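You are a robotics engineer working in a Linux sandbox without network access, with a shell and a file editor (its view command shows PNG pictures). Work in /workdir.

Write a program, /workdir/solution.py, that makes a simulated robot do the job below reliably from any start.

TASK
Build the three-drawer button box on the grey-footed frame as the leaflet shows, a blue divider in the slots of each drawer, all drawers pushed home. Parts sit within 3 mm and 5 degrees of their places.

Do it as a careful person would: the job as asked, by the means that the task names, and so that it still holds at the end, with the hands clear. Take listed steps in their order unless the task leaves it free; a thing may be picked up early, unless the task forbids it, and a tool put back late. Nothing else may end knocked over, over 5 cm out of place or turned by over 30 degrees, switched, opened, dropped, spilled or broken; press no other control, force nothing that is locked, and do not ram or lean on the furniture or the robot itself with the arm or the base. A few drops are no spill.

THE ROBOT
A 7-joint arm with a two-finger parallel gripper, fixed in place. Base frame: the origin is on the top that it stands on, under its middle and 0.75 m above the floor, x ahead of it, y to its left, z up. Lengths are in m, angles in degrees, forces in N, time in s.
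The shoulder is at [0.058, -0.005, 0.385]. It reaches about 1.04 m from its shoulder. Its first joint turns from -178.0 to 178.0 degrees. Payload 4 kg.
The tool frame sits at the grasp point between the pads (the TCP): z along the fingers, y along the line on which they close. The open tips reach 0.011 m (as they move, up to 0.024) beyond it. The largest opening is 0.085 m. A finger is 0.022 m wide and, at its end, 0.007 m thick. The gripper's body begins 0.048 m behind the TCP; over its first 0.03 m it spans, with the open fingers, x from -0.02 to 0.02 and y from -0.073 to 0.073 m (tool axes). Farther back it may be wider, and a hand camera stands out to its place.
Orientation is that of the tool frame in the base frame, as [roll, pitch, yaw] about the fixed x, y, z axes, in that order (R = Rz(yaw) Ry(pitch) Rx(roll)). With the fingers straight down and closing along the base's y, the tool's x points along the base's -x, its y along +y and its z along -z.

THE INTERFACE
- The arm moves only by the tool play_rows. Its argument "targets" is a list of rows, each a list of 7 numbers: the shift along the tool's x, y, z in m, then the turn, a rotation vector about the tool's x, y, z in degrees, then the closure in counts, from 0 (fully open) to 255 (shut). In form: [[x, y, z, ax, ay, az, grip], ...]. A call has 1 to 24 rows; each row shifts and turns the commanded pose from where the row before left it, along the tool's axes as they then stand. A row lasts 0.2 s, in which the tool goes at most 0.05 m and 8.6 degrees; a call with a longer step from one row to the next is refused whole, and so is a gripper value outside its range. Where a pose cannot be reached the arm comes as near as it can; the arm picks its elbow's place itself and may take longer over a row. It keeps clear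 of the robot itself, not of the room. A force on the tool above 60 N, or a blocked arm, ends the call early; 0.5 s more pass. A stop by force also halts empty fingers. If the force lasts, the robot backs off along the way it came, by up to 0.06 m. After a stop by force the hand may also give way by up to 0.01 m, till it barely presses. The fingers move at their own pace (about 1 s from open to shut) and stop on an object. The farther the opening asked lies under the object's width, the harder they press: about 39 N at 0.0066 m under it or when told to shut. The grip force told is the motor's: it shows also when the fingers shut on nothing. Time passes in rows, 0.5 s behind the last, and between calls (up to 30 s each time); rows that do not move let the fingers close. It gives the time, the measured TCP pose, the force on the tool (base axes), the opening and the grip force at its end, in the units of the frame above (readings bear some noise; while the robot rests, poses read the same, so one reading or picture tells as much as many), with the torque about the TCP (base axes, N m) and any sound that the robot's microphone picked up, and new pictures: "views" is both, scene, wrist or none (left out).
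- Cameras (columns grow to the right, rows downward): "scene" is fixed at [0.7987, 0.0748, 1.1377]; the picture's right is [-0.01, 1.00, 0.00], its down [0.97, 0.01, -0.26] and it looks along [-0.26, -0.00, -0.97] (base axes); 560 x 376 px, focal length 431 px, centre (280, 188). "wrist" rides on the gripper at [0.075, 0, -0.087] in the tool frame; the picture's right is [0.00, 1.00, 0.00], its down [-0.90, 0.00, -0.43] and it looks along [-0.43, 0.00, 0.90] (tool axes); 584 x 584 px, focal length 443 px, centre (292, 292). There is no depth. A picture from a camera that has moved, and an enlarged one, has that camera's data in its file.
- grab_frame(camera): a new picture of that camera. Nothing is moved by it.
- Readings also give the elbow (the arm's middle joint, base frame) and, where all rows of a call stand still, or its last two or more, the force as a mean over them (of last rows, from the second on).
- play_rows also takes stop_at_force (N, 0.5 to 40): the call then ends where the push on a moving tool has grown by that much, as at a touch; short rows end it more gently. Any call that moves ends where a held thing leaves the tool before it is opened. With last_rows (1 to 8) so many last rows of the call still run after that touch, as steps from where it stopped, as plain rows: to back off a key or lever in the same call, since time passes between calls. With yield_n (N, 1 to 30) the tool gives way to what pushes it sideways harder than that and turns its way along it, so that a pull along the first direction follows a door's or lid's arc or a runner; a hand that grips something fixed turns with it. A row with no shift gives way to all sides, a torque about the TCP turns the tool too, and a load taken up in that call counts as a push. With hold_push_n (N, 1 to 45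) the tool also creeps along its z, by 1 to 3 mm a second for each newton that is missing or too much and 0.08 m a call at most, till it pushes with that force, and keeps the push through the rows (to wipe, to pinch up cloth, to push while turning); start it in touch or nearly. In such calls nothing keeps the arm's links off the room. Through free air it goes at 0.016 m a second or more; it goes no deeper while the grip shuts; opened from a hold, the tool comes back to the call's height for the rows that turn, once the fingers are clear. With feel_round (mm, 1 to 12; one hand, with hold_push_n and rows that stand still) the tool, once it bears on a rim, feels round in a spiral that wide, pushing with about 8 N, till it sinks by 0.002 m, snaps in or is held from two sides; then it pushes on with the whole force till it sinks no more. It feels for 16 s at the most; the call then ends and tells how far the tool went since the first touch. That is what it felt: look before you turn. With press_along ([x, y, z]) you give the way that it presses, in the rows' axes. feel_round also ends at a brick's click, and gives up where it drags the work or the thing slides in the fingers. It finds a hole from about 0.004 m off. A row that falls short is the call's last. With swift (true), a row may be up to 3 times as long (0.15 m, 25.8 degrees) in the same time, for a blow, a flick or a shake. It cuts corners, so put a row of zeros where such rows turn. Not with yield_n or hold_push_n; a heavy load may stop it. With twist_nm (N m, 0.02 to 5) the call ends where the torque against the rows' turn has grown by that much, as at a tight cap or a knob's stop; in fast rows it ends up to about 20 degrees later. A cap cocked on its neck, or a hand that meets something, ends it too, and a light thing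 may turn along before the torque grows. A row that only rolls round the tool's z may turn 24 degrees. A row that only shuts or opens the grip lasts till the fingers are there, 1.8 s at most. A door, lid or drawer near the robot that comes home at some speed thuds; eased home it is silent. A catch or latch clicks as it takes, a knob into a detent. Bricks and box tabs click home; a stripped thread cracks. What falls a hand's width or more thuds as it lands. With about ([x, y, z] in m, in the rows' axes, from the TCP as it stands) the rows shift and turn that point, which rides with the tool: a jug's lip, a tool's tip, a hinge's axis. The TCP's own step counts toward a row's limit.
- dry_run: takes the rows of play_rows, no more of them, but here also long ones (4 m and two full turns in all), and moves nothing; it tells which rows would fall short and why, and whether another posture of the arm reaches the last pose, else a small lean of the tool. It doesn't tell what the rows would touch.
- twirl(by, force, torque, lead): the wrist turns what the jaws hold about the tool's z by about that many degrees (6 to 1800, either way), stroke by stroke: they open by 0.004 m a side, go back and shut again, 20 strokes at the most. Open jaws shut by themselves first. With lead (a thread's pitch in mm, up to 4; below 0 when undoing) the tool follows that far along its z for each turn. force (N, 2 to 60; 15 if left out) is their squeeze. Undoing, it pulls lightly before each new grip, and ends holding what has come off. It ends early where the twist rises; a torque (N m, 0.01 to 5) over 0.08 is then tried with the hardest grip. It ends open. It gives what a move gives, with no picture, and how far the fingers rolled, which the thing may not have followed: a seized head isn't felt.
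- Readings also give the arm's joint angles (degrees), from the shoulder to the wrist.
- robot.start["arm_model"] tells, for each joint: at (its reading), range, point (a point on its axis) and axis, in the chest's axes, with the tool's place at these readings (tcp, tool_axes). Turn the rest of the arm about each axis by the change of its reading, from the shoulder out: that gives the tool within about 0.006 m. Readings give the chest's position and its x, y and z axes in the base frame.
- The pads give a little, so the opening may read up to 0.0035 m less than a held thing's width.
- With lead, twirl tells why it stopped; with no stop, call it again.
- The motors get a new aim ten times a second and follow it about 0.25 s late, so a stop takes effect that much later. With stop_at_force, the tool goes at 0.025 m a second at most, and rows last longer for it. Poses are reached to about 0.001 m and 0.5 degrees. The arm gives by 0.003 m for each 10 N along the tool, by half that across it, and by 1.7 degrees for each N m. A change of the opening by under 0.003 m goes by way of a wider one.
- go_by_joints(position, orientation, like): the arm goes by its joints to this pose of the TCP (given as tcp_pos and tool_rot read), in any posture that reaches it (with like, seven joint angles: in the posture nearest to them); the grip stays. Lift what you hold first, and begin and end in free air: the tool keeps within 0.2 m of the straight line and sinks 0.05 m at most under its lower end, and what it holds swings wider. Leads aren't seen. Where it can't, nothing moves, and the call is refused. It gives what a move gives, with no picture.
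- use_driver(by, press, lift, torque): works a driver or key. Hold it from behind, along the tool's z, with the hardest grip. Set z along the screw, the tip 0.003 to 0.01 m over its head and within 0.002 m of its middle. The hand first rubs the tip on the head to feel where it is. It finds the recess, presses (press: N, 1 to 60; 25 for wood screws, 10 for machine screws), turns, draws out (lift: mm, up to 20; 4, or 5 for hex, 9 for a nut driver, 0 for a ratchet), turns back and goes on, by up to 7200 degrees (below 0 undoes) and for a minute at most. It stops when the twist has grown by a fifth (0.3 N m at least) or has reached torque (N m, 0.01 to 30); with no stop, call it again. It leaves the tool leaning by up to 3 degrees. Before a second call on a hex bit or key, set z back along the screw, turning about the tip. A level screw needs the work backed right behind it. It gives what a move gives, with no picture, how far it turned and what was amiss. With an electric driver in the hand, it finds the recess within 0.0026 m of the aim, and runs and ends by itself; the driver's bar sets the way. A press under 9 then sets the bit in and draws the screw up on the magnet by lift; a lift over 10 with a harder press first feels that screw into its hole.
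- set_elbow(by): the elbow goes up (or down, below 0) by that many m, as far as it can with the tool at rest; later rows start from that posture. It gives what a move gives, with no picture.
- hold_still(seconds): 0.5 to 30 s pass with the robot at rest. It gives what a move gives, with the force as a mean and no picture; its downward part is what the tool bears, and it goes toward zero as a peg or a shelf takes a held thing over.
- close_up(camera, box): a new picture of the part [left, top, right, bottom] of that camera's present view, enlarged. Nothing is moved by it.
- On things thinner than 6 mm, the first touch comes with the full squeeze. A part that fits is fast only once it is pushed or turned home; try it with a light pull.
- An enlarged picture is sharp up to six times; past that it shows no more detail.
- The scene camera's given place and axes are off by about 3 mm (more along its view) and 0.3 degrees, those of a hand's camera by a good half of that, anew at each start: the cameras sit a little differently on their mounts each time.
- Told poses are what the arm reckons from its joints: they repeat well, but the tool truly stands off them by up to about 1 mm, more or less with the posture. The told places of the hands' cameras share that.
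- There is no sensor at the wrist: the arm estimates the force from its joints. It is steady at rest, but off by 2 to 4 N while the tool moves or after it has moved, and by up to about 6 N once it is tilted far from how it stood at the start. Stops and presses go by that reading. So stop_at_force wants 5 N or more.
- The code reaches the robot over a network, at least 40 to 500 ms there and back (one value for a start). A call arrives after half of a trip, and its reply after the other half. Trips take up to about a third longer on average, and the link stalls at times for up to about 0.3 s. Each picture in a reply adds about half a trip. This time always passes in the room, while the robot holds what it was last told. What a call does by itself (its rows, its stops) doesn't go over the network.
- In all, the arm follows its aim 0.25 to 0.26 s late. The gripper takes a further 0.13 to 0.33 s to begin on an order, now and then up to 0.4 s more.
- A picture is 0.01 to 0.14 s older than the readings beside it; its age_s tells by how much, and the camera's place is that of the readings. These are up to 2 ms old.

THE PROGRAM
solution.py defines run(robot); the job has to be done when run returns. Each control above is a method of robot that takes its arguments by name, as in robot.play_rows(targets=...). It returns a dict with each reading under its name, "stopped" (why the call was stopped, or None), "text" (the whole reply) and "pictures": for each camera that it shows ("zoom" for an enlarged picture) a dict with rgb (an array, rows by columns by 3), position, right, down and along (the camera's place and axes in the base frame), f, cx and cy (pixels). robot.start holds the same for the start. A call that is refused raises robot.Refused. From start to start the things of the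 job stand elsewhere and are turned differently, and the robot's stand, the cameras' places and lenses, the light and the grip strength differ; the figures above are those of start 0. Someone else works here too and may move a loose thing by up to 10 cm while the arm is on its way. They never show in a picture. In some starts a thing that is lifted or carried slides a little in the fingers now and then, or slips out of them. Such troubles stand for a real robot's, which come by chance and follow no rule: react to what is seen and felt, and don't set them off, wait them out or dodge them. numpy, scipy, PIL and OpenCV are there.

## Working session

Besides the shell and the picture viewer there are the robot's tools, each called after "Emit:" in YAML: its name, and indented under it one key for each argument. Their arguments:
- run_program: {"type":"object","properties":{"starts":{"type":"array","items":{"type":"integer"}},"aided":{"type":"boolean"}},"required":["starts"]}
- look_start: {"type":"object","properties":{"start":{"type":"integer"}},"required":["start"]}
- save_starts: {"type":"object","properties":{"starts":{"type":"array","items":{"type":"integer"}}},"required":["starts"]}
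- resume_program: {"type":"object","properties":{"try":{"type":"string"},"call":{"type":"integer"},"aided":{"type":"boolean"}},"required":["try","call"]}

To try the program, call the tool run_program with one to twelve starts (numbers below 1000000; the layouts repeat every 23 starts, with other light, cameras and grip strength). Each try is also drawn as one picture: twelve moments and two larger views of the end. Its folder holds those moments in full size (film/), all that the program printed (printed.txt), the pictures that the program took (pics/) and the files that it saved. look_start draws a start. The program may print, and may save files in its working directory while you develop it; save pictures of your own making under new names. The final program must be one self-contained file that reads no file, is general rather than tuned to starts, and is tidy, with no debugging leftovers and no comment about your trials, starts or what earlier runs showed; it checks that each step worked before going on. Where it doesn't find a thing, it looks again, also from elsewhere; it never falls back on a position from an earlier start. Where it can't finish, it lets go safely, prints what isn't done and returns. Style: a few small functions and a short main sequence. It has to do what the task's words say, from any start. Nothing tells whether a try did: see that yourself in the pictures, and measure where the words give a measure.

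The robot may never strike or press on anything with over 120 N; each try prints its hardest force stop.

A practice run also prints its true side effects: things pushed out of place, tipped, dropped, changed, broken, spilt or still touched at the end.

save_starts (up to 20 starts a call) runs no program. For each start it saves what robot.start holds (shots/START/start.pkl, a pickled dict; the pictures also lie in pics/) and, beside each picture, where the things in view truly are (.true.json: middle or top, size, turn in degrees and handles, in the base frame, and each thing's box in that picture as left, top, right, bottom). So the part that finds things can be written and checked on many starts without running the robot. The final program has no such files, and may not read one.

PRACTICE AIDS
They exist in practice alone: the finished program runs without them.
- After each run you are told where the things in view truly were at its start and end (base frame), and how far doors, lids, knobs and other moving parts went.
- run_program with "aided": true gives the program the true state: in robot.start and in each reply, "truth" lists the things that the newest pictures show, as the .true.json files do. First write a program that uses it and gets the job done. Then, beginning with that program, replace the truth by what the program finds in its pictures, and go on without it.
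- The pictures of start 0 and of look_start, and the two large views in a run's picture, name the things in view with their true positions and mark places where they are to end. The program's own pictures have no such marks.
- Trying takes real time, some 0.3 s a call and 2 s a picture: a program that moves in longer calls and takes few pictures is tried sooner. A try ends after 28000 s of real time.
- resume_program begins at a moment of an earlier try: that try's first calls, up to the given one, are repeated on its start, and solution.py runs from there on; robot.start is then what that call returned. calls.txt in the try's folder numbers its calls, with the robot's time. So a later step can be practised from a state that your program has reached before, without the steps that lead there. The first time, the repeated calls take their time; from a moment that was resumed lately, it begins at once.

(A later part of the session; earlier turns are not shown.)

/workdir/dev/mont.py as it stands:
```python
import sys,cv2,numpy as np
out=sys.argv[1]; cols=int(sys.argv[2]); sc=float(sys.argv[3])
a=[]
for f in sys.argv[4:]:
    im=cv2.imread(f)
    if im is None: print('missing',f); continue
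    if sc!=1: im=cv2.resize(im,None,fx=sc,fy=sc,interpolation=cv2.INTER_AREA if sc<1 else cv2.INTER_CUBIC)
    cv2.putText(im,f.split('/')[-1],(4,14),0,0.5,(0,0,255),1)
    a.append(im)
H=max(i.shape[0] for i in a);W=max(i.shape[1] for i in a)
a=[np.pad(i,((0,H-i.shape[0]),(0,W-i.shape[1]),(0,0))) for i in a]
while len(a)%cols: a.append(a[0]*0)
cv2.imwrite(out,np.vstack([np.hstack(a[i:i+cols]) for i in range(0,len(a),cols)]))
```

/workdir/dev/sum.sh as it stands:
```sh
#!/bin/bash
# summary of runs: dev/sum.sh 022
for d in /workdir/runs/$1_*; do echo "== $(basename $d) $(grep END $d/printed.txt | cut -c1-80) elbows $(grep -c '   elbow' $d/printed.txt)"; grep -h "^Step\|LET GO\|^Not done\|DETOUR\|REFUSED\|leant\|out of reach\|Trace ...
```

Emit:
run_program:
  starts: [19,13,10,12]

```text
start 19: the program ran to its end; ended at 552 s after 270 calls; force stops 0; side effects: none; picture: runs/034_start19/film.png
truly, at the start (base frame, m): grey-footed drawer frame middle [0.328, 0.04, 0.033], turned -108.0 degrees; white drawer frame middle [0.537, -0.04, 0.029], turned 167.0 degrees; white drawer frame middle [0.387, -0.184, 0.029], turned -141.0 degrees; white top tray middle [0.143, -0.244, 0.013], turned 152.0 degrees; frosted drawer middle [0.564, 0.224, 0.022], turned 46.0 degrees; blue divider middle [0.606, 0.32, 0.025], turned 45.0 degrees; frosted drawer middle [0.691, 0.068, 0.022], turned 118.0 degrees; blue divider middle [0.634, 0.349, 0.025], turned 45.0 degrees; frosted drawer middle [0.811, 0.244, 0.022], turned 125.0 degrees; blue divider middle [0.663, 0.377, 0.025], turned 45.0 degrees; leaflet middle [0.281, 0.377, 0.133], turned 48.0 degrees
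truly, at the end (base frame, m): grey-footed drawer frame middle [0.33, 0.04, 0.033], turned -109.0 degrees; white drawer frame middle [0.329, 0.041, 0.087], turned -109.0 degrees; white drawer frame middle [0.329, 0.041, 0.137], turned -109.0 degrees; white top tray middle [0.329, 0.041, 0.171], turned -109.0 degrees; frosted drawer middle [0.319, 0.044, 0.034], turned -109.0 degrees; blue divider middle [0.328, 0.041, 0.034], turned 71.0 degrees; blue divider middle [0.328, 0.042, 0.084], turned -109.0 degrees; blue divider middle [0.329, 0.042, 0.134], turned -109.0 degrees; leaflet middle [0.281, 0.377, 0.133], turned 48.0 degrees
] ideal [  3.   31.8   0.  123.9   0.   38.3 -21.7]
[ 506.1 c244]    v56 sight divider share 0.98 n 113 d [-0.1 -1.6 -0.8] [0.0, 0.03, -0.01] [328.3  41.8 113.8] yaw -108.43 tilt -0.56,0.64
[ 506.1 c244]    v56 refresh drawer share 0.97 n 169 d [-0.7  0.5  0.2] [-0.05, -0.04, 0.18] [329.5  41.6 111.6] yaw -108.50 tilt 0.04,0.16
[ 506.1 c244]    in_place error divider 0.6 [ 0.4  0.1 -0.2] [ 0.  -0.1 -0.2]
[ 506.1 c244] attempt 8 tray
[ 506.1 c244] fetch tray [ 143.  -243.6   -2.2] yaw -27.97 tilt -0.30,-0.01 at [58.  0. 32.] down [-0.  0. -1.] roll 0 w 3 dip 0 cost 2.6 joints [ 26.2  23.2  14.1 110.5 -15.5  60.5 -22.1]
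[ 512.5 c246]    elbow [-34.8, 17.3, 43.1, 136.3, -21.4, 33.2, -23.4]
[ 515.1 c248]    v57 sight tray share 0.97 n 349 d [ 0.4 -1.6  1.9] [-0.17, 0.02, 0.14] [ 142.6 -245.2   -0.3] yaw -27.84 tilt -0.32,-0.17
[ 515.1 c248]    fetch error tray 2.8 [ 0.4 -1.6  1.9] [-0.2  0.   0.1]
[ 520.0 c250]    ease 41 left [ 0.2 -0.3 -0.2] [-0.   0.5  0.2] F [-0.3, -0.1, -0.3]
[ 522.4 c252]    v58 fetch tray share 0.73 n 148 d [ 0.   0.2 -0. ] [0.58, -0.0, -0.08] [ 142.1 -246.    -0.9] yaw -28.02 tilt 0.28,-0.27
[ 522.4 c252]    v58 fetch tray share 0.97 n 144 d [-1.7  0.   0.1] [0.04, -0.16, -0.0] [ 143.  -244.4   -1. ] yaw -28.02 tilt 0.33,-0.11
[ 524.1 c253] insert tray pull 0 misses 0 w 4.1 joints [-63.2  46.3   1.2 133.4 -54.2   1.1   0.1]
[ 531.6 c256]    v59 in_hand tray share 0.96 n 144 d [0.  0.1 0. ] [-0.2, -0.0, 0.07]  
[ 531.6 c256]    v59 sight frame share 0.75 n 195 d [-0.2  0.4 -0.1] [0.07, -0.1, 0.03] [329.6  40.2 107.4] yaw -108.62 tilt 0.12,0.12
[ 535.9 c259]    v60 in_hand tray share 0.97 n 144 d [-0. -0.  0.] [0.07, -0.0, -0.01]  
[ 535.9 c259]    v60 refresh frame share 0.52 n 63 d [ 0.1 -0.7  0. ] [0.01, 0.01, 0.23] [328.9  40.3 107.4] yaw -108.39 tilt 0.11,0.12
[ 542.2 c263]    ease 13 left [ 0.1 -0.5 -1.1] [0.2 0.1 0. ] F [0.0, 0.0, -0.2]
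[ 543.1 c264]    v61 in_hand tray share 0.89 n 144 d [0. 0. 0.] [-0.05, -0.0, 0.0]  
[ 543.1 c264]    insert error tray 0.9 [0.3 0.3 0.4] [0.1 0.2 0. ]
[ 543.1 c264] let_go [329.4  40.6 157.7] yaw 71.42 tilt -0.35,-0.01 joints [ 21.9  21.9   4.4 129.5  -2.4  29.4 -34.3] ideal [ 19.5  22.4   0.  128.7   0.   29.7 -38.1]
[ 549.0 c268]    v62 sight tray share 0.89 n 313 d [ 0.  -0.3 -0.2] [0.04, -0.15, -0.02] [329.7  40.5 157.6] yaw 71.40 tilt -0.21,0.02
[ 549.0 c268]    in_place error tray 0.4 [ 0.3 -0.1  0.2] [ 0. -0.  0.]
[ 549.0 c268] recover put_back True w 20.1
[ 552.0 c270] END real 766 done 9

start 13: the program ran to its end; ended at 589 s after 311 calls; force stops 0; side effects: none; picture: runs/034_start13/film.png
truly, at the start (base frame, m): grey-footed drawer frame middle [0.383, 0.143, 0.033], turned -51.0 degrees; white drawer frame middle [0.297, 0.001, 0.029], turned 38.0 degrees; white drawer frame middle [0.448, -0.086, 0.029], turned -148.0 degrees; white top tray middle [0.155, -0.174, 0.013], turned -146.0 degrees; frosted drawer middle [0.49, 0.309, 0.022], turned 145.0 degrees; blue divider middle [0.606, 0.32, 0.025], turned 45.0 degrees; frosted drawer middle [0.594, 0.098, 0.022], turned -163.0 degrees; blue divider middle [0.634, 0.349, 0.025], turned 45.0 degrees; frosted drawer middle [0.768, 0.216, 0.022], turned 59.0 degrees; blue divider middle [0.662, 0.377, 0.025], turned 45.0 degrees; leaflet middle [0.282, 0.361, 0.133], turned 43.0 degrees
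truly, at the end (base frame, m): grey-footed drawer frame middle [0.386, 0.144, 0.033], turned -50.0 degrees; white drawer frame middle [0.384, 0.143, 0.087], turned -50.0 degrees; white drawer frame middle [0.384, 0.143, 0.137], turned -50.0 degrees; white top tray middle [0.385, 0.143, 0.171], turned 130.0 degrees; frosted drawer middle [0.377, 0.136, 0.084], turned -50.0 degrees; frosted drawer middle [0.376, 0.137, 0.034], turned -50.0 degrees; frosted drawer middle [0.377, 0.137, 0.134], turned -50.0 degrees; leaflet middle [0.282, 0.361, 0.133], turned 43.0 degrees
,-0.53 joints [ 27.1  37.    0.4 108.4   4.3  48.8  10.2] ideal [ 27.4  37.3   0.  107.6   0.   49.2  12.7]
[ 534.5 c281]    v63 sight divider share 0.95 n 115 d [ 0.3 -2.3 -1.3] [0.0, 0.05, -0.07] [382.2 142.2 114.4] yaw -50.28 tilt -0.46,-0.53
[ 534.5 c281]    v63 refresh drawer share 0.85 n 177 d [-0.1 -0.4  0.1] [-0.04, -0.05, 0.19] [383.  143.1 112.1] yaw -50.21 tilt -0.05,-0.21
[ 534.5 c281]    in_place error divider 0.7 [ 0.   0.7 -0. ] [-0.   0.   0.1]
[ 534.5 c281] attempt 8 tray
[ 534.5 c281] fetch tray [ 152.8 -177.    -0.9] yaw -145.86 tilt -0.01,-0.14 at [ 7.  58.5 34.3] down [ 0.4  0.3 -0.9] roll 0 w 3 dip 0 cost 3.9 joints [ 37.9  25.5  -3.1 105.3   1.4  63.6  -1.7]
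[ 544.0 c284]    elbow [-85.9, 26.5, 23.3, 131.1, -33.9, 55.4, -9.4]
[ 546.4 c286]    v64 sight tray share 0.93 n 323 d [-3.5  0.   0.8] [0.19, 0.12, -0.39] [ 155.7 -175.1   -0.1] yaw -146.25 tilt -0.13,0.05
[ 546.4 c286]    fetch error tray 4.0 [-3.5  0.   0.8] [ 0.2  0.1 -0.4]
[ 551.2 c288]    ease 42 left [-0.  -0.4 -0.1] [ 0.1  0.2 -0.2] F [-1.7, 1.8, -0.8]
[ 553.4 c290]    v65 fetch tray share 0.87 n 157 d [-0. -0.  0.] [0.06, -0.0, -0.1] [ 155.5 -174.8   -0.2] yaw -146.34 tilt -0.03,0.11
[ 553.4 c290]    v65 fetch tray share 0.87 n 158 d [-0.2  0.   0.3] [0.05, -0.1, -0.01] [ 155.8 -174.6   -0.4] yaw -146.36 tilt -0.13,0.16
[ 554.9 c291] insert tray pull 0 misses 0 w 2.9 joints [-89.5  53.3   2.8 131.2 -63.7  29.9  10. ]
[ 565.4 c294]    elbow [28.5, 29.9, -7.9, 116.3, 18.9, 62.9, 13.3]
[ 570.2 c297]    v66 in_hand tray share 0.96 n 149 d [0. 0. 0.] [0.2, 0.0, 0.0]  
[ 570.2 c297]    v66 sight frame share 0.89 n 146 d [0.8 0.3 0. ] [0.0, -0.24, 0.08] [385.  142.9 108.1] yaw -50.28 tilt 0.06,-0.16
[ 574.2 c300]    v67 in_hand tray share 0.98 n 149 d [-0. -0.  0.] [0.01, 0.0, 0.01]  
[ 580.0 c304]    ease 14 left [-0.3  0.  -0.9] [-0.1 -0.   0.2] F [-1.4, 0.4, 0.5]
[ 580.7 c305]    v68 in_hand tray share 0.98 n 149 d [ 0.  -0.1  0. ] [-0.29, -0.0, 0.09]  
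[ 580.7 c305]    insert error tray 0.4 [ 0.  -0.2 -0. ] [-0.1 -0.   0.1]
[ 580.7 c305] let_go [385.2 143.3 158.1] yaw 129.85 tilt -0.03,0.11 joints [ 40.1  28.4 -15.9 134.2  58.2  44.3  23.2] ideal [ 52.9  27.5   0.  133.7   0.   26.2  77.1]
[ 586.5 c309]    v69 sight tray share 0.86 n 355 d [-0.1 -0.3  0. ] [-0.29, 0.05, 0.03] [385.4 143.4 158.1] yaw 129.87 tilt -0.09,-0.18
[ 586.5 c309]    in_place error tray 0.7 [ 0.  -0.5  0. ] [-0.1  0.   0.1]
[ 586.5 c309] recover put_back True w 18.0
[ 589.2 c311] END real 808 done 9

start 10: the program ran to its end; ended at 545 s after 277 calls; force stops 0; side effects: none; picture: runs/034_start10/film.png
truly, at the start (base frame, m): grey-footed drawer frame middle [0.38, 0.095, 0.033], turned 18.0 degrees; white drawer frame middle [0.241, -0.051, 0.029], turned 62.0 degrees; white drawer frame middle [0.443, -0.124, 0.029], turned 54.0 degrees; white top tray middle [0.126, -0.308, 0.013], turned -107.0 degrees; frosted drawer middle [0.494, 0.222, 0.022], turned 40.0 degrees; blue divider middle [0.606, 0.32, 0.025], turned 45.0 degrees; frosted drawer middle [0.563, 0.005, 0.022], turned -160.0 degrees; blue divider middle [0.634, 0.349, 0.025], turned 45.0 degrees; frosted drawer middle [0.724, 0.214, 0.022], turned -53.0 degrees; blue divider middle [0.662, 0.377, 0.025], turned 45.0 degrees
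truly, at the end (base frame, m): grey-footed drawer frame middle [0.38, 0.097, 0.033], turned 18.0 degrees; white drawer frame middle [0.381, 0.096, 0.137], turned 18.0 degrees; white drawer frame middle [0.381, 0.095, 0.087], turned 18.0 degrees; white top tray middle [0.381, 0.096, 0.171], turned 18.0 degrees; frosted drawer middle [0.384, 0.086, 0.084], turned 18.0 degrees; blue divider middle [0.38, 0.094, 0.034], turned 18.0 degrees; frosted drawer middle [0.385, 0.087, 0.134], turned 18.0 degrees; blue divider middle [0.382, 0.095, 0.084], turned -162.0 degrees; frosted drawer middle [0.383, 0.085, 0.034], turned 18.0 degrees; blue divider middle [0.382, 0.096, 0.134], turned -162.0 degrees; leaflet middle [0.396, 0.413, 0.133], turned 47.0 degrees
.13 joints [ -6.5  32.5 -12.1 123.8 -16.3  29.2 118.5] ideal [  3.5  31.8   0.  123.7   0.   28.6 104.5]
[ 491.7 c247]    v56 sight divider share 0.97 n 122 d [ 0.6 -0.8 -2.5] [0.01, 0.01, -0.01] [383.1  95.1 111.8] yaw 18.17 tilt -0.17,-0.13
[ 491.7 c247]    v56 refresh drawer share 0.86 n 360 d [-0.1  0.7  0.2] [0.08, -0.03, 0.05] [382.   95.2 111.8] yaw 18.19 tilt -0.06,-0.12
[ 491.7 c247]    in_place error divider 0.4 [ 0.2  0.4 -0.1] [-0. -0. -0.]
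[ 491.7 c247] attempt 8 tray
[ 491.7 c247] fetch tray [ 124.7 -307.1    0. ] yaw -106.97 tilt -0.00,0.00 at [ 0.  58.5 32. ] down [-0.  0. -1.] roll 0 w 3 dip 0 cost 2.0 joints [-15.5  20.3  -9.8 125.9 -15.3  41.5 126.1]
[ 502.5 c251]    elbow [-34.8, 18.5, 41.9, 135.7, -24.6, 30.5, 19.1]
[ 506.3 c253]    elbow [-61.2, 20.7, 20.4, 127.0, -13.1, 34.3, -15.7]
[ 508.9 c255]    v57 sight tray share 0.95 n 312 d [ 1.3  1.3 -0.2] [-0.13, -0.17, 0.48] [ 125.6 -308.7   -0.2] yaw -106.49 tilt 0.17,-0.13
[ 508.9 c255]    fetch error tray 2.6 [ 1.3  1.3 -0.2] [-0.1 -0.2  0.5]
[ 513.1 c257]    ease 29 left [0.  0.1 0.1] [ 0.1  0.1 -0. ] F [-0.1, 0.1, -0.2]
[ 515.5 c259]    v58 fetch tray share 0.92 n 130 d [-0.   0.1 -0. ] [0.31, 0.0, -0.27] [ 125.6 -308.9   -0.4] yaw -106.23 tilt 0.17,0.11
[ 515.5 c259]    v58 fetch tray share 1.00 n 114 d [ 0.3 -0.1  0.2] [-0.15, -0.03, 0.06] [ 125.5 -309.    -0.4] yaw -106.28 tilt 0.14,-0.03
[ 517.2 c260] insert tray pull 0 misses 0 w 2.7 joints [-65.3  46.6   5.8 125.9 -27.9   8.7  -9.6]
[ 525.1 c263]    v59 in_hand tray share 0.91 n 114 d [0.  0.1 0. ] [0.15, 0.0, -0.01]  
[ 525.1 c263]    v59 sight frame share 0.87 n 191 d [-0.2  0.   0. ] [-0.02, 0.0, 0.07] [381.   95.3 107.6] yaw 18.17 tilt -0.09,-0.17
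[ 529.3 c266]    v60 in_hand tray share 0.99 n 114 d [ 0.  -0.1 -0. ] [0.03, -0.0, -0.01]  
[ 535.5 c270]    ease 13 left [ 0.1  0.1 -1.2] [ 0.1 -0.   0.3] F [0.3, -0.3, -0.4]
[ 536.4 c271]    v61 in_hand tray share 0.62 n 114 d [-0.  0. -0.] [0.07, 0.0, 0.0]  
[ 536.4 c271]    insert error tray 0.6 [ 0.1 -0.1  0.2] [-0.  -0.   0.3]
[ 536.4 c271] let_go [381.2  95.4 157.8] yaw 18.43 tilt -0.06,-0.18 joints [ 15.8  25.6 -14.4 123.6  12.7  32.3 -21.5] ideal [ 27.6  25.    0.  123.2   0.   32.   -9.4]
[ 542.4 c275]    v62 sight tray share 0.87 n 324 d [-0.1  0.  -0.4] [0.02, -0.13, -0.18] [381.1  95.3 157.4] yaw 18.25 tilt 0.07,-0.17
[ 542.4 c275]    in_place error tray 0.3 [-0.  -0.1 -0.1] [ 0.  -0.   0.1]
[ 542.4 c275] recover put_back True w 18.1
[ 545.3 c277] END real 728 done 9

start 12: the program ran to its end; ended at 570 s after 310 calls; force stops 0; side effects: none; picture: runs/034_start12/film.png
truly, at the start (base frame, m): grey-footed drawer frame middle [0.4, 0.295, 0.033], turned 99.0 degrees; white drawer frame middle [0.2, 0.078, 0.029], turned 102.0 degrees; white drawer frame middle [0.393, 0.099, 0.029], turned 178.0 degrees; white top tray middle [0.428, -0.111, 0.013], turned -63.0 degrees; frosted drawer middle [0.256, 0.485, 0.022], turned 90.0 degrees; blue divider middle [0.252, 0.605, 0.025], turned 90.0 degrees; frosted drawer middle [0.425, 0.482, 0.022], turned 177.0 degrees; blue divider middle [0.252, 0.645, 0.025], turned 90.0 degrees; frosted drawer middle [0.416, 0.7, 0.022], turned 154.0 degrees; blue divider middle [0.252, 0.685, 0.025], turned 90.0 degrees
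truly, at the end (base frame, m): grey-footed drawer frame middle [0.398, 0.295, 0.033], turned 99.0 degrees; white drawer frame middle [0.4, 0.296, 0.137], turned 99.0 degrees; white drawer frame middle [0.4, 0.295, 0.087], turned 99.0 degrees; white top tray middle [0.4, 0.296, 0.171], turned 99.0 degrees; frosted drawer middle [0.41, 0.297, 0.084], turned 99.0 degrees; blue divider middle [0.401, 0.295, 0.034], turned -81.0 degrees; frosted drawer middle [0.41, 0.296, 0.034], turned 99.0 degrees; blue divider middle [0.401, 0.295, 0.084], turned -81.0 degrees; frosted drawer middle [0.409, 0.298, 0.134], turned 99.0 degrees; blue divider middle [0.4, 0.297, 0.134], turned 99.0 degrees
] recover put_back True w 3.0
[ 505.0 c276] set_down w 3.0
[ 527.0 c282]    STOP stopped in row 13: the force on the tool changed by as much  [-0.2, 0.0, 3.4] [0.3792, -0.1374, 0.031] [-22.4, 50.2, 1.7, 125.9, -24.3, 3.7, -15.2]
[ 527.0 c282]    ease 237 left [-2.9  0.  -0.6] [-0.1  0.1 -0.1] F [-0.2, 0.0, 3.4]
[ 527.0 c282] let_go [ 428.5 -110.6   -0.3] yaw -62.85 tilt 0.08,-0.02 joints [-22.4  50.2   1.7 125.9 -24.3   3.7 -15.2] ideal [-22.6  50.2   0.  125.9   0.    3.4 -40.4]
[ 528.2 c283] attempt 8 tray
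[ 528.2 c283] fetch tray [ 428.5 -110.6   -0.3] yaw -62.85 tilt 0.08,-0.02 at [  0.  -58.5  32. ] down [ 0. -0. -1.] roll 0 w 3 dip 0 cost 1.6 joints [-22.4  50.2   1.7 126.  -24.3   3.7 -15.2]
[ 532.4 c286]    v65 sight tray share 0.94 n 308 d [1.4 2.8 0. ] [0.06, 0.05, -0.09] [ 431.5 -110.5   -0.3] yaw -62.94 tilt 0.04,0.04
[ 532.4 c286]    fetch error tray 3.2 [1.4 2.8 0. ] [ 0.1  0.  -0.1]
[ 536.6 c288]    ease 30 left [0.2 0.1 0.4] [0.1 0.3 0. ] F [0.6, 0.3, 0.4]
[ 538.8 c290]    v66 fetch tray share 0.93 n 120 d [ 0.  -0.1  0. ] [0.11, 0.0, 0.02] [ 431.3 -110.6   -0.2] yaw -62.92 tilt 0.04,0.01
[ 538.8 c290]    v66 fetch tray share 0.98 n 126 d [0.1 0.1 0.4] [0.32, -0.2, -0.04] [ 431.4 -110.5   -0.3] yaw -62.88 tilt -0.16,0.33
[ 540.4 c291] insert tray pull 0 misses 1 w 3.0 joints [-19.7  46.8   5.  125.6 -24.5   8.8 -15.5]
[ 551.0 c296]    v67 in_hand tray share 0.98 n 126 d [ 0. -0.  0.] [-0.38, 0.0, -0.03]  
[ 551.0 c296]    v67 sight frame share 0.84 n 147 d [-0.1  0.1 -0. ] [0.0, 0.09, -0.03] [399.8 295.3 107.4] yaw 99.01 tilt -0.19,-0.03
[ 554.9 c299]    v68 in_hand tray share 0.94 n 126 d [ 0. -0.  0.] [-0.33, 0.0, -0.02]  
[ 554.9 c299]    v68 refresh frame share 0.74 n 61 d [-0.2 -0.3 -0. ] [-0.01, -0.01, -0.04] [400.1 295.1 107.4] yaw 98.97 tilt -0.18,-0.04
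[ 560.7 c303]    ease 14 left [-0.2 -0.1 -0.9] [-0.1 -0.  -0.2] F [-0.8, -0.3, 2.5]
[ 561.5 c304]    v69 in_hand tray share 0.84 n 126 d [ 0.  0. -0.] [0.05, 0.0, -0.18]  
[ 561.5 c304]    insert error tray 0.5 [ 0.1 -0.1  0.1] [ 0.2 -0.  -0.1]
[ 561.5 c304] let_go [399.8 295.6 157.6] yaw 98.95 tilt -0.16,0.16 joints [ 23.8  42.2 -22.2  91.3  19.2  50.8  45.5] ideal [37.8 40.3  0.  91.   0.  49.3 60.9]
[ 566.8 c308]    v70 sight tray share 0.91 n 320 d [ 0.4  0.1 -0.2] [-0.01, -0.18, 0.01] [399.7 296.  157.4] yaw 98.96 tilt 0.02,0.16
[ 566.8 c308]    in_place error tray 0.5 [ 0.5 -0.  -0.1] [-0.  -0.1 -0. ]
[ 566.8 c308] recover put_back True w 18.1
[ 569.5 c310] END real 785 done 9
```

```bash
cd /workdir && dev/sum.sh 034; awk '/attempt 8 tray/{f=1} f' runs/034_start12/printed.txt | cut -c1-220 | head -32; python3 dev/mont.py /tmp/m130.png 3 0.6 runs/034_start19/v057.jpg runs/034_start19/v062.jpg runs/034_start13/v064.jpg runs/034_start13/v069.jpg runs/034_start10/v057.jpg runs/034_start10/v062.jpg
```

```text
== 034_start10 [ 545.3 c277] END real 728 done 9 elbows 8
[ 319.8 c169] fetch drawer [567.   -3.9  -0.7] yaw -159.39 tilt -0.31,0.11 at [-53.5   0.   44. ] down [ 0.  0. -1.] roll 0 w 3 dip 0 cost 2.8 DETOUR to [533.6 165.6   0. ] yaw 135.00 tilt 0.00,0.00
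== 034_start12 [ 569.5 c310] END real 785 done 9 elbows 4
[ 309.9 c175] fetch drawer [412.9 691.2  -0.6] yaw 154.45 tilt -0.24,-0.03 at [53.5  3.6 46. ] down [ 0.1  0.2 -1. ] roll 0 w 3 dip 0 cost 4.9 DETOUR to [268. 419.   0.] yaw 180.00 tilt 0.00,0.00
Step 8: the divider did not go home
Step 9: the tray has moved in the fingers
== 034_start13 [ 589.2 c311] END real 808 done 9 elbows 9
[  10.0 c11] fetch frame [298.2  -0.2   0. ] yaw 38.22 tilt 0.00,0.00 at [-58.   -7.   42.3] down [-0.3  0.4 -0.9] roll 0 w 3 dip 0 cost 6.2 DETOUR to [ 348. -260.    0.] yaw 0.00 tilt 0.00,0.00
Step 3: the frame has moved in the fingers
Step 6: stopped in row 12: the held thing left the tool
== 034_start19 [ 552.0 c270] END real 766 done 9 elbows 8
[ 190.0 c97] fetch drawer [805.7 239.8  -1.7] yaw 125.20 tilt -0.08,0.08 at [53.5  3.6 46. ] down [ 0.2  0.1 -1. ] roll 0 w 3 dip 0 cost 8.4 DETOUR to [515. 108.   0.] yaw 90.00 tilt 0.00,0.00
[ 466.1 c253] attempt 8 tray
[ 466.1 c253] fetch tray [ 428.2 -113.2   -0.9] yaw -63.08 tilt 0.06,-0.15 at [  0.  -58.5  32. ] down [-0. -0. -1.] roll 0 w 3 dip 0 cost 1.7 joints [ 64.6  20.2  24.5 127.3  -0.9  21.2 -32.8]
[ 471.6 c255]    elbow [0.8, 27.2, 25.4, 116.2, -17.1, 40.4, -27.7]
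[ 474.0 c257]    v60 sight tray share 0.98 n 300 d [-2.3  1.4  0.7] [0.13, -0.03, 0.23] [ 428.5 -110.6   -0.3] yaw -62.85 tilt 0.08,-0.02
[ 474.0 c257]    fetch error tray 3.1 [-2.3  1.4  0.7] [ 0.1 -0.   0.2]
[ 478.4 c259]    ease 30 left [1.  0.4 0.7] [ 0.3 -0.  -0.2] F [0.3, -0.1, 0.6]
[ 480.6 c261]    v61 fetch tray share 0.87 n 128 d [-0.   0.1  0. ] [0.81, -0.0, -0.02] [ 428.  -111.     0.6] yaw -62.98 tilt 0.18,0.61
[ 480.6 c261]    v61 fetch tray share 0.94 n 127 d [-0.1 -0.   0.5] [-0.19, -0.22, 0.02] [ 427.8 -110.8   -0.1] yaw -62.99 tilt -0.04,0.42
[ 482.1 c262] insert tray pull 0 misses 0 w 3.0 joints [-19.2  46.7   5.8 126.4 -28.6   8.1 -11.4]
[ 492.8 c267]    v62 in_hand tray share 0.97 n 126 d [ 0.  -0.1  0. ] [-0.5, 0.0, -0.04]  
[ 492.8 c267]    v62 sight frame share 0.80 n 139 d [-0.4  0.2 -0.1] [-0.01, -0.05, -0.01] [399.8 295.4 107.4] yaw 99.04 tilt -0.10,-0.03
[ 496.6 c270]    v63 in_hand tray share 0.96 n 126 d [ 0.  -0.1  0. ] [-0.54, 0.0, -0.02]  
[ 496.6 c270]    v63 refresh frame share 0.74 n 69 d [-0.2 -0.1  0. ] [0.0, 0.0, -0.09] [399.9 295.2 107.4] yaw 98.94 tilt -0.10,-0.03
[ 502.4 c274]    ease 14 left [-0.3 -0.2 -0.9] [-0.   0.  -0.1] F [0.3, -0.9, 3.0]
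[ 503.1 c275]    v64 in_hand tray TOO FAR
Step 9: the tray has moved in the fingers
[ 503.1 c275] recover put_back True w 3.0
[ 505.0 c276] set_down w 3.0
[ 527.0 c282]    STOP stopped in row 13: the force on the tool changed by as much  [-0.2, 0.0, 3.4] [0.3792, -0.1374, 0.031] [-22.4, 50.2, 1.7, 125.9, -24.3, 3.7, -15.2]
[ 527.0 c282]    ease 237 left [-2.9  0.  -0.6] [-0.1  0.1 -0.1] F [-0.2, 0.0, 3.4]
[ 527.0 c282] let_go [ 428.5 -110.6   -0.3] yaw -62.85 tilt 0.08,-0.02 joints [-22.4  50.2   1.7 125.9 -24.3   3.7 -15.2] ideal [-22.6  50.2   0.  125.9   0.    3.4 -40.4]
[ 528.2 c283] attempt 8 tray
[ 528.2 c283] fetch tray [ 428.5 -110.6   -0.3] yaw -62.85 tilt 0.08,-0.02 at [  0.  -58.5  32. ] down [ 0. -0. -1.] roll 0 w 3 dip 0 cost 1.6 joints [-22.4  50.2   1.7 126.  -24.3   3.7 -15.2]
[ 532.4 c286]    v65 sight tray share 0.94 n 308 d [1.4 2.8 0. ] [0.06, 0.05, -0.09] [ 431.5 -110.5   -0.3] yaw -62.94 tilt 0.04,0.04
[ 532.4 c286]    fetch error tray 3.2 [1.4 2.8 0. ] [ 0.1  0.  -0.1]
[ 536.6 c288]    ease 30 left [0.2 0.1 0.4] [0.1 0.3 0. ] F [0.6, 0.3, 0.4]
[ 538.8 c290]    v66 fetch tray share 0.93 n 120 d [ 0.  -0.1  0. ] [0.11, 0.0, 0.02] [ 431.3 -110.6   -0.2] yaw -62.92 tilt 0.04,0.01
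[ 538.8 c290]    v66 fetch tray share 0.98 n 126 d [0.1 0.1 0.4] [0.32, -0.2, -0.04] [ 431.4 -110.5   -0.3] yaw -62.88 tilt -0.16,0.33
[ 540.4 c291] insert tray pull 0 misses 1 w 3.0 joints [-19.7  46.8   5.  125.6 -24.5   8.8 -15.5]
[ 551.0 c296]    v67 in_hand tray share 0.98 n 126 d [ 0. -0.  0.] [-0.38, 0.0, -0.03]  
[ 551.0 c296]    v67 sight frame share 0.84 n 147 d [-0.1  0.1 -0. ] [0.0, 0.09, -0.03] [399.8 295.3 107.4] yaw 99.01 tilt -0.19,-0.03
[ 554.9 c299]    v68 in_hand tray share 0.94 n 126 d [ 0. -0.  0.] [-0.33, 0.0, -0.02]  
```

View /tmp/m130.png

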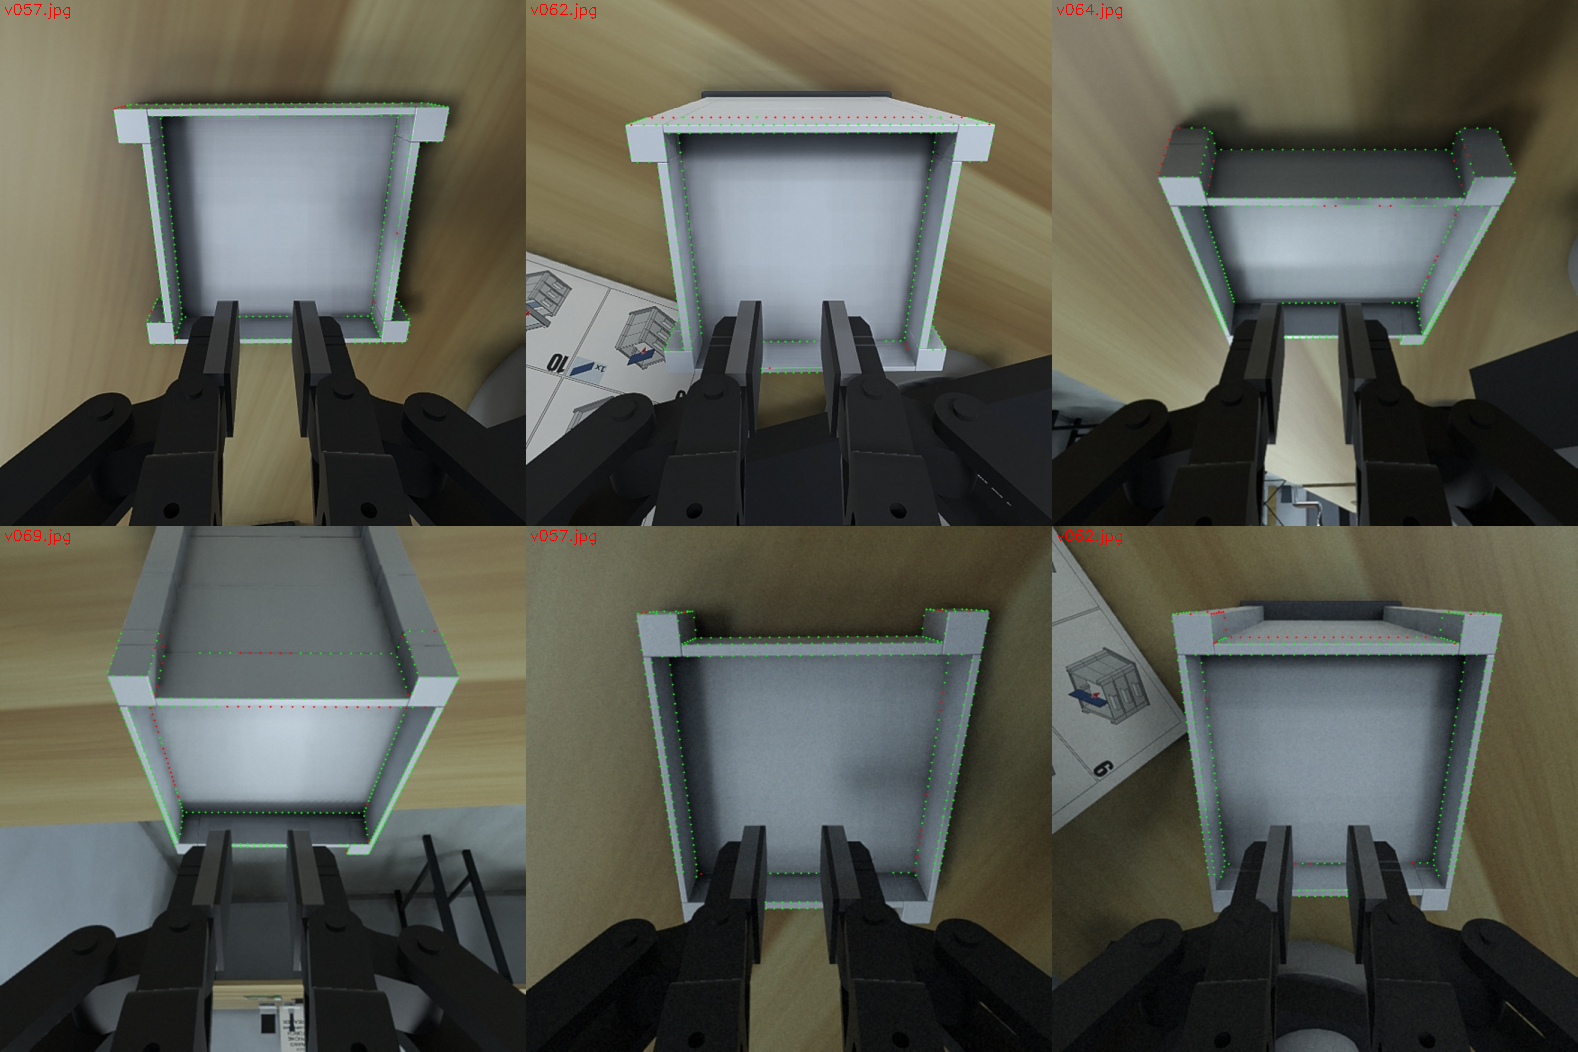

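```bash
cd /workdir && awk '/attempt 5 frame/{f=1} f' runs/034_start13/printed.txt | cut -c1-220 | head -50;  awk '/attempt 7 divider/{f=1} f' runs/034_start12/printed.txt | cut -c1-220 | head -40; python3 dev/mont.py /tmp/m131.png 2 0.8 runs/034_start12/v063.jpg runs/034_start12/v064.jpg
```

```text
[ 355.0 c180] attempt 5 frame
[ 355.0 c180] fetch frame [447.6 -86.3  -0.7] yaw -147.74 tilt 0.09,-0.22 at [58.  0. 40.] down [-0.  0. -1.] roll 0 w 3 dip 0 cost 1.1 joints [ 50.3  18.8  12.6 130.7  -7.5  31.4   8. ]
[ 361.4 c182]    elbow [-6.5, 33.0, 10.1, 115.7, -10.6, 32.5, -33.8]
[ 363.3 c184]    v43 sight frame share 0.97 n 328 d [-1.  -0.2  0.7] [0.13, -0.05, -0.01] [448.3 -85.6  -0.1] yaw -147.75 tilt 0.14,-0.09
[ 363.3 c184]    fetch error frame 1.4 [-1.  -0.2  0.7] [ 0.1 -0.  -0. ]
[ 368.6 c186]    ease 54 left [-0.3  0.8 -0.3] [ 0.3 -0.1  0.3] F [-0.1, 1.6, 0.2]
[ 370.7 c188]    v44 fetch frame share 0.82 n 121 d [0. 0. 0.] [0.11, 0.0, 0.2] [448.  -85.5   0.1] yaw -147.70 tilt 0.09,-0.09
[ 370.7 c188]    v44 fetch frame share 0.94 n 120 d [ 0.4 -0.   0.4] [0.28, -0.07, -0.15] [448.3 -85.6  -0. ] yaw -147.56 tilt -0.19,-0.17
[ 372.2 c189] insert frame pull 0 misses 0 w 4.1 joints [-15.8  45.7   4.2 123.4 -13.1  11.6 -25.9]
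[ 375.5 c190]    STOP stopped in row 12: the held thing left the tool; the command [-1.3, 0.7, 0.1] [0.3942, 0.0018, 0.18] [-1.0, 25.6, -2.1, 125.4, 2.9, 28.9, -15.3]
[ 375.5 c190]    TEXT ['heard: thud']
Step 6: stopped in row 12: the held thing left the tool; the commanded pose is now the measured one
[ 375.5 c190] recover put_back False w 0.0
[ 377.8 c192] attempt 5 frame
[ 377.8 c192] survey {'frame': 1}
[ 381.8 c196]    v46 identify frame share 0.97 surplus 189 blue 0.00 n 368 [435.6 -45.1  -0.1] yaw -137.32 tilt 0.38,-0.24
[ 381.8 c196]    v46 identify frame share 0.97 surplus 189 blue 0.00 n 368 [435.6 -45.1  -0.1] yaw -137.32 tilt 0.38,-0.24
[ 381.8 c196] fetch frame [435.6 -45.1   0. ] yaw -137.32 tilt -0.00,0.00 at [ 0.  58.5 40. ] down [ 0. -0. -1.] roll 0 w 3 dip 0 cost 1.1 joints [ -2.    9.5  -2.8 113.2   1.2  57.1 -13.4]
[ 391.4 c200]    v47 sight frame share 0.97 n 328 d [-0.1  1.3 -0.1] [-0.08, -0.01, -0.02] [436.6 -46.   -0.1] yaw -137.34 tilt 0.01,-0.08
[ 391.4 c200]    fetch error frame 1.4 [-0.1  1.3 -0.1] [-0.1 -0.  -0. ]
[ 396.6 c202]    ease 52 left [-0.2  0.3 -0.2] [-0.  -0.   0.1] F [-1.3, 1.2, 0.7]
[ 398.7 c204]    v48 fetch frame share 0.92 n 161 d [ 0. -0.  0.] [-0.21, 0.0, 0.06] [436.9 -46.4  -0.3] yaw -137.26 tilt 0.01,0.11
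[ 398.7 c204]    v48 fetch frame share 0.96 n 157 d [ 0.2  0.1 -0. ] [-0.04, -0.1, -0.06] [437.  -46.4  -0.3] yaw -137.20 tilt 0.11,0.16
[ 400.2 c205] insert frame pull 0 misses 0 w 2.9 joints [-17.9  49.   -8.1 110.6  16.8  21.5  39.6]
[ 406.0 c207]    elbow [13.3, 28.4, -4.9, 119.7, 3.7, 32.4, 94.5]
[ 409.3 c210]    v49 in_hand frame share 0.92 n 157 d [ 0.1 -0.  -0.4] [-0.05, 0.2, 0.02] SLID 
[ 409.3 c210]    v49 sight frame share 0.95 n 176 d [ 0.5  0.1 -0.3] [0.03, -0.24, -0.04] [384.6 142.9  57.8] yaw -50.34 tilt 0.06,-0.15
[ 413.1 c213]    v50 in_hand frame share 0.95 n 157 d [-0.1 -0.1  0.6] [0.32, -0.04, -0.09] SLID 
[ 413.1 c213]    v50 refresh frame share 0.53 n 96 d [-0.2  2.7  0.1] [-0.01, 0.03, 0.81] [386.6 144.8  57.8] yaw -49.54 tilt 0.03,-0.15
[ 418.9 c217]    ease 14 left [-0.2  0.2 -0.9] [-0.1 -0.  -0.1] F [-1.9, 1.1, 1.3]
[ 419.7 c218]    v51 in_hand frame share 0.97 n 157 d [ 0.1  0.1 -0.8] [-0.28, 0.07, 0.07] SLID 
[ 419.7 c218]    insert error frame 1.0 [-0.   0.3  0.5] [ 0.2  0.1 -0.2]
[ 419.7 c218] let_go [384.9 143.2 108.2] yaw -50.51 tilt -0.02,0.07 joints [ 21.1  36.4  -6.7 112.    7.8  32.1  96.2] ideal [ 26.5  36.4   0.  111.5   0.   32.2 103. ]
[ 425.2 c222]    v52 sight frame share 0.88 n 252 d [ 0.5 -0.1 -0.2] [0.08, -0.07, 0.05] [385.2 142.8 108. ] yaw -50.46 tilt 0.05,0.16
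[ 425.2 c222]    in_place error frame 0.8 [0.5 0.1 0.2] [ 0.1 -0.  -0.1]
[ 425.2 c222] attempt 6 drawer
[ 425.2 c222] fetch drawer [761.5 220.5   0.2] yaw 58.95 tilt -0.11,-0.10 at [ 27.  -56.5  52.3] down [ 0.3  0.4 -0.9] roll 0 w 3 dip 0 cost 9.8 joints [ 23.3  23.7 -10.1 119.4   6.8  37.6  91.6]
[ 440.0 c228]    elbow [11.0, 55.7, 12.4, 60.6, -43.5, 57.4, -96.5]
[ 443.6 c231]    v53 sight drawer share 0.88 n 437 d [1.6 1.3 0.4] [-0.13, -0.63, -0.17] [761.2 222.5   0.6] yaw 58.79 tilt 0.52,-0.23
[ 443.6 c231]    fetch error drawer 2.3 [1.6 1.3 0.4] [-0.1 -0.6 -0.2]
[ 447.6 c233]    ease 29 left [-0.4 -0.  -1. ] [ 0.1  0.1 -0.1] F [-1.1, 2.7, -0.7]
[ 449.8 c235]    v54 fetch drawer share 0.90 n 156 d [0.  0.3 0. ] [0.18, 0.0, -0.26] [761.4 222.2   0.3] yaw 58.88 tilt 0.52,-0.37
[ 449.8 c235]    v54 fetch drawer share 0.96 n 171 d [ 0.3 -0.2  0.1] [-0.08, 0.03, 0.21] [761.3 222.2   0.3] yaw 58.74 tilt 0.48,-0.20
[ 451.3 c236] insert drawer pull 30 misses 0 w 2.9 joints [  10.6   75.9   12.5   42.4  -47.5   50.3 -103.1]
[ 466.3 c243]    v55 in_hand drawer share 0.97 n 166 d [-0.   0.1 -0. ] [0.3, 0.0, 0.02]  
[ 466.3 c243]    v55 sight frame share 0.88 n 125 d [-0.4  0.3  0.5] [0.19, 0.03, 0.03] [385.1 143.2 108.5] yaw -50.45 tilt 0.03,0.11
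[ 470.7 c246]    v56 in_hand drawer share 0.98 n 166 d [-0.  0.  0.] [-0.06, 0.0, 0.02]  
[ 484.6 c251]    ease 61 left [ 0.8  0.2 -0.7] [-0.1 -0.1 -0.1] F [-2.8, -0.9, -0.3]
[ 485.4 c252]    v57 in_hand drawer share 0.96 n 154 d [-0. -0.  0.] [-0.07, -0.0, -0.12]  
[ 485.4 c252]    insert error drawer 0.8 [-0.5 -0.  -0.3] [-0.1  0.1  0.1]
[ 403.2 c215] attempt 7 divider
[ 403.2 c215] fetch divider [254.  690.3   6. ] yaw 89.87 tilt 0.00,0.00 at [ 0.   3.6 43. ] down [ 0.3 -0.  -1. ] roll 0 w 3 dip 0 cost 5.1 joints [39.1 32.7 -3.2 99.4  2.5 47.9 55.4]
[ 413.5 c221]    v52 sight divider share 1.00 n 157 d [-4.6  2.  -0.3] [0.04, -0.0, 0.23] [252.  685.7   5.7] yaw 90.11 tilt 0.00,0.04
[ 413.5 c221]    fetch error divider 5.2 [-4.6  2.  -0.3] [ 0.  -0.   0.2]
[ 418.3 c223]    ease 42 left [-0.1  0.3 -0. ] [-0.3 -0.1  0.3] F [-0.3, -0.4, 1.1]
[ 421.1 c225] insert divider pull 0 misses 0 w 3.0 joints [ 90.   76.   31.5  40.6 -17.4  64.2 -74.4]
[ 428.0 c228]    v53 in_hand divider share 0.88 n 203 d [ 0.  -0.1  0. ] [-0.39, 0.0, -0.21]  [175.5 566.5 221. ]
[ 428.0 c228]    v53 sight frame share 0.97 n 107 d [ 0.8 -0.3  0.1] [0.03, 0.0, 0.06] [400.1 296.  107.3] yaw 99.06 tilt -0.16,-0.00
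[ 428.0 c228]    v53 refresh drawer share 0.96 n 247 d [-0.2  0.1  0.1] [-0.0, -0.02, -0.05] [401.  296.  111.4] yaw 99.01 tilt -0.13,-0.01
[ 431.9 c231]    v54 in_hand divider share 0.89 n 203 d [ 0. -0.  0.] [-0.01, 0.0, -0.01]  [175.5 566.5 192. ]
[ 431.9 c231]    v54 refresh drawer share 0.97 n 234 d [-0.2 -0.3  0.1] [0.0, -0.02, -0.07] [401.3 295.8 111.6] yaw 98.94 tilt -0.11,-0.00
[ 439.4 c235]    STOP stopped in row 15: the force on the tool changed by as much  [1.1, 0.2, -0.6] [0.397, 0.2963, 0.1858] [62.8, 31.0, 21.6, 117.4, -7.4, 21.3, -30.1]
[ 439.4 c235]    ease 46 left [  0.1  -1.1 -29.2] [-0.3  0.4 -0.3] F [1.1, 0.2, -0.6]
[ 440.2 c236]    v55 in_hand divider share 0.87 n 199 d [-0.  0.  0.] [-0.02, 0.0, -0.0]  [174.5 567.5 198. ]
[ 440.2 c236]    insert error divider 28.4 [ 0.7  0.9 28.4] [-0.1 -0.  -0.3]
Step 8: the divider did not go home
[ 440.2 c236] recover put_back False w 3.0
[ 441.9 c237] attempt 7 divider
[ 441.9 c237] insert divider pull 0 misses 1 w 3.0 joints [ 65.5  26.6  24.5 115.7  -5.1  27.2 -31.7]
[ 445.7 c240]    v56 in_hand divider share 0.87 n 203 d [-0.  0.  0.] [0.03, 0.0, 0.01]  [174.5 567.5 183. ]
[ 445.7 c240]    v56 sight frame share 0.98 n 108 d [-0.1  0.2  0.2] [-0.02, -0.0, -0.01] [400.  295.9 107.6] yaw 99.05 tilt -0.15,-0.02
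[ 445.7 c240]    v56 refresh drawer share 0.96 n 247 d [0.4 0.1 0.1] [0.01, -0.02, -0.07] [400.8 296.4 111.7] yaw 98.98 tilt -0.13,-0.01
[ 449.6 c243]    v57 in_hand divider share 0.88 n 203 d [-0. -0.  0.] [-0.0, 0.0, -0.0]  [175.5 567.5 298. ]
[ 449.6 c243]    v57 refresh drawer share 0.96 n 236 d [ 0.1 -0.2  0.1] [-0.0, -0.01, -0.01] [401.  296.6 111.8] yaw 98.97 tilt -0.13,-0.01
[ 459.8 c248]    ease 46 left [-0.2 -0.3 -0.9] [-0.3 -0.1 -0.1] F [1.0, 0.5, 3.5]
[ 460.6 c249]    v58 in_hand divider share 0.93 n 168 d [ 0. -0.  0.] [-0.14, 0.0, 0.01]  [175.5 568.5 221. ]
[ 460.6 c249]    insert error divider 0.7 [ 0.4  0.4 -0.1] [-0.1 -0.1 -0.1]
[ 460.6 c249] let_go [400.5 296.9 114.7] yaw 98.91 tilt 0.01,-0.16 joints [ 60.7  34.5  18.5 119.   -6.   15.4 -32. ] ideal [ 47.8  34.2   0.  117.5   0.   15.9 -39. ]
[ 466.1 c253]    v59 sight divider share 1.00 n 147 d [ 0.7 -0.2  0. ] [0.02, -0.12, 0.13] [400.6 297.7 114.7] yaw 99.04 tilt 0.13,-0.14
[ 466.1 c253]    v59 refresh drawer share 0.94 n 392 d [0.6 0.2 0. ] [0.02, -0.05, 0.02] [400.6 297.2 111.8] yaw 99.00 tilt -0.08,0.01
[ 466.1 c253]    in_place error divider 0.5 [ 0.4  0.  -0. ] [-0.  -0.1  0.1]
[ 466.1 c253] attempt 8 tray
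[ 466.1 c253] fetch tray [ 428.2 -113.2   -0.9] yaw -63.08 tilt 0.06,-0.15 at [  0.  -58.5  32. ] down [-0. -0. -1.] roll 0 w 3 dip 0 cost 1.7 joints [ 64.6  20.2  24.5 127.3  -0.9  21.2 -32.8]
[ 471.6 c255]    elbow [0.8, 27.2, 25.4, 116.2, -17.1, 40.4, -27.7]
[ 474.0 c257]    v60 sight tray share 0.98 n 300 d [-2.3  1.4  0.7] [0.13, -0.03, 0.23] [ 428.5 -110.6   -0.3] yaw -62.85 tilt 0.08,-0.02
[ 474.0 c257]    fetch error tray 3.1 [-2.3  1.4  0.7] [ 0.1 -0.   0.2]
[ 478.4 c259]    ease 30 left [1.  0.4 0.7] [ 0.3 -0.  -0.2] F [0.3, -0.1, 0.6]
[ 480.6 c261]    v61 fetch tray share 0.87 n 128 d [-0.   0.1  0. ] [0.81, -0.0, -0.02] [ 428.  -111.     0.6] yaw -62.98 tilt 0.18,0.61
[ 480.6 c261]    v61 fetch tray share 0.94 n 127 d [-0.1 -0.   0.5] [-0.19, -0.22, 0.02] [ 427.8 -110.8   -0.1] yaw -62.99 tilt -0.04,0.42
[ 482.1 c262] insert tray pull 0 misses 0 w 3.0 joints [-19.2  46.7   5.8 126.4 -28.6   8.1 -11.4]
```

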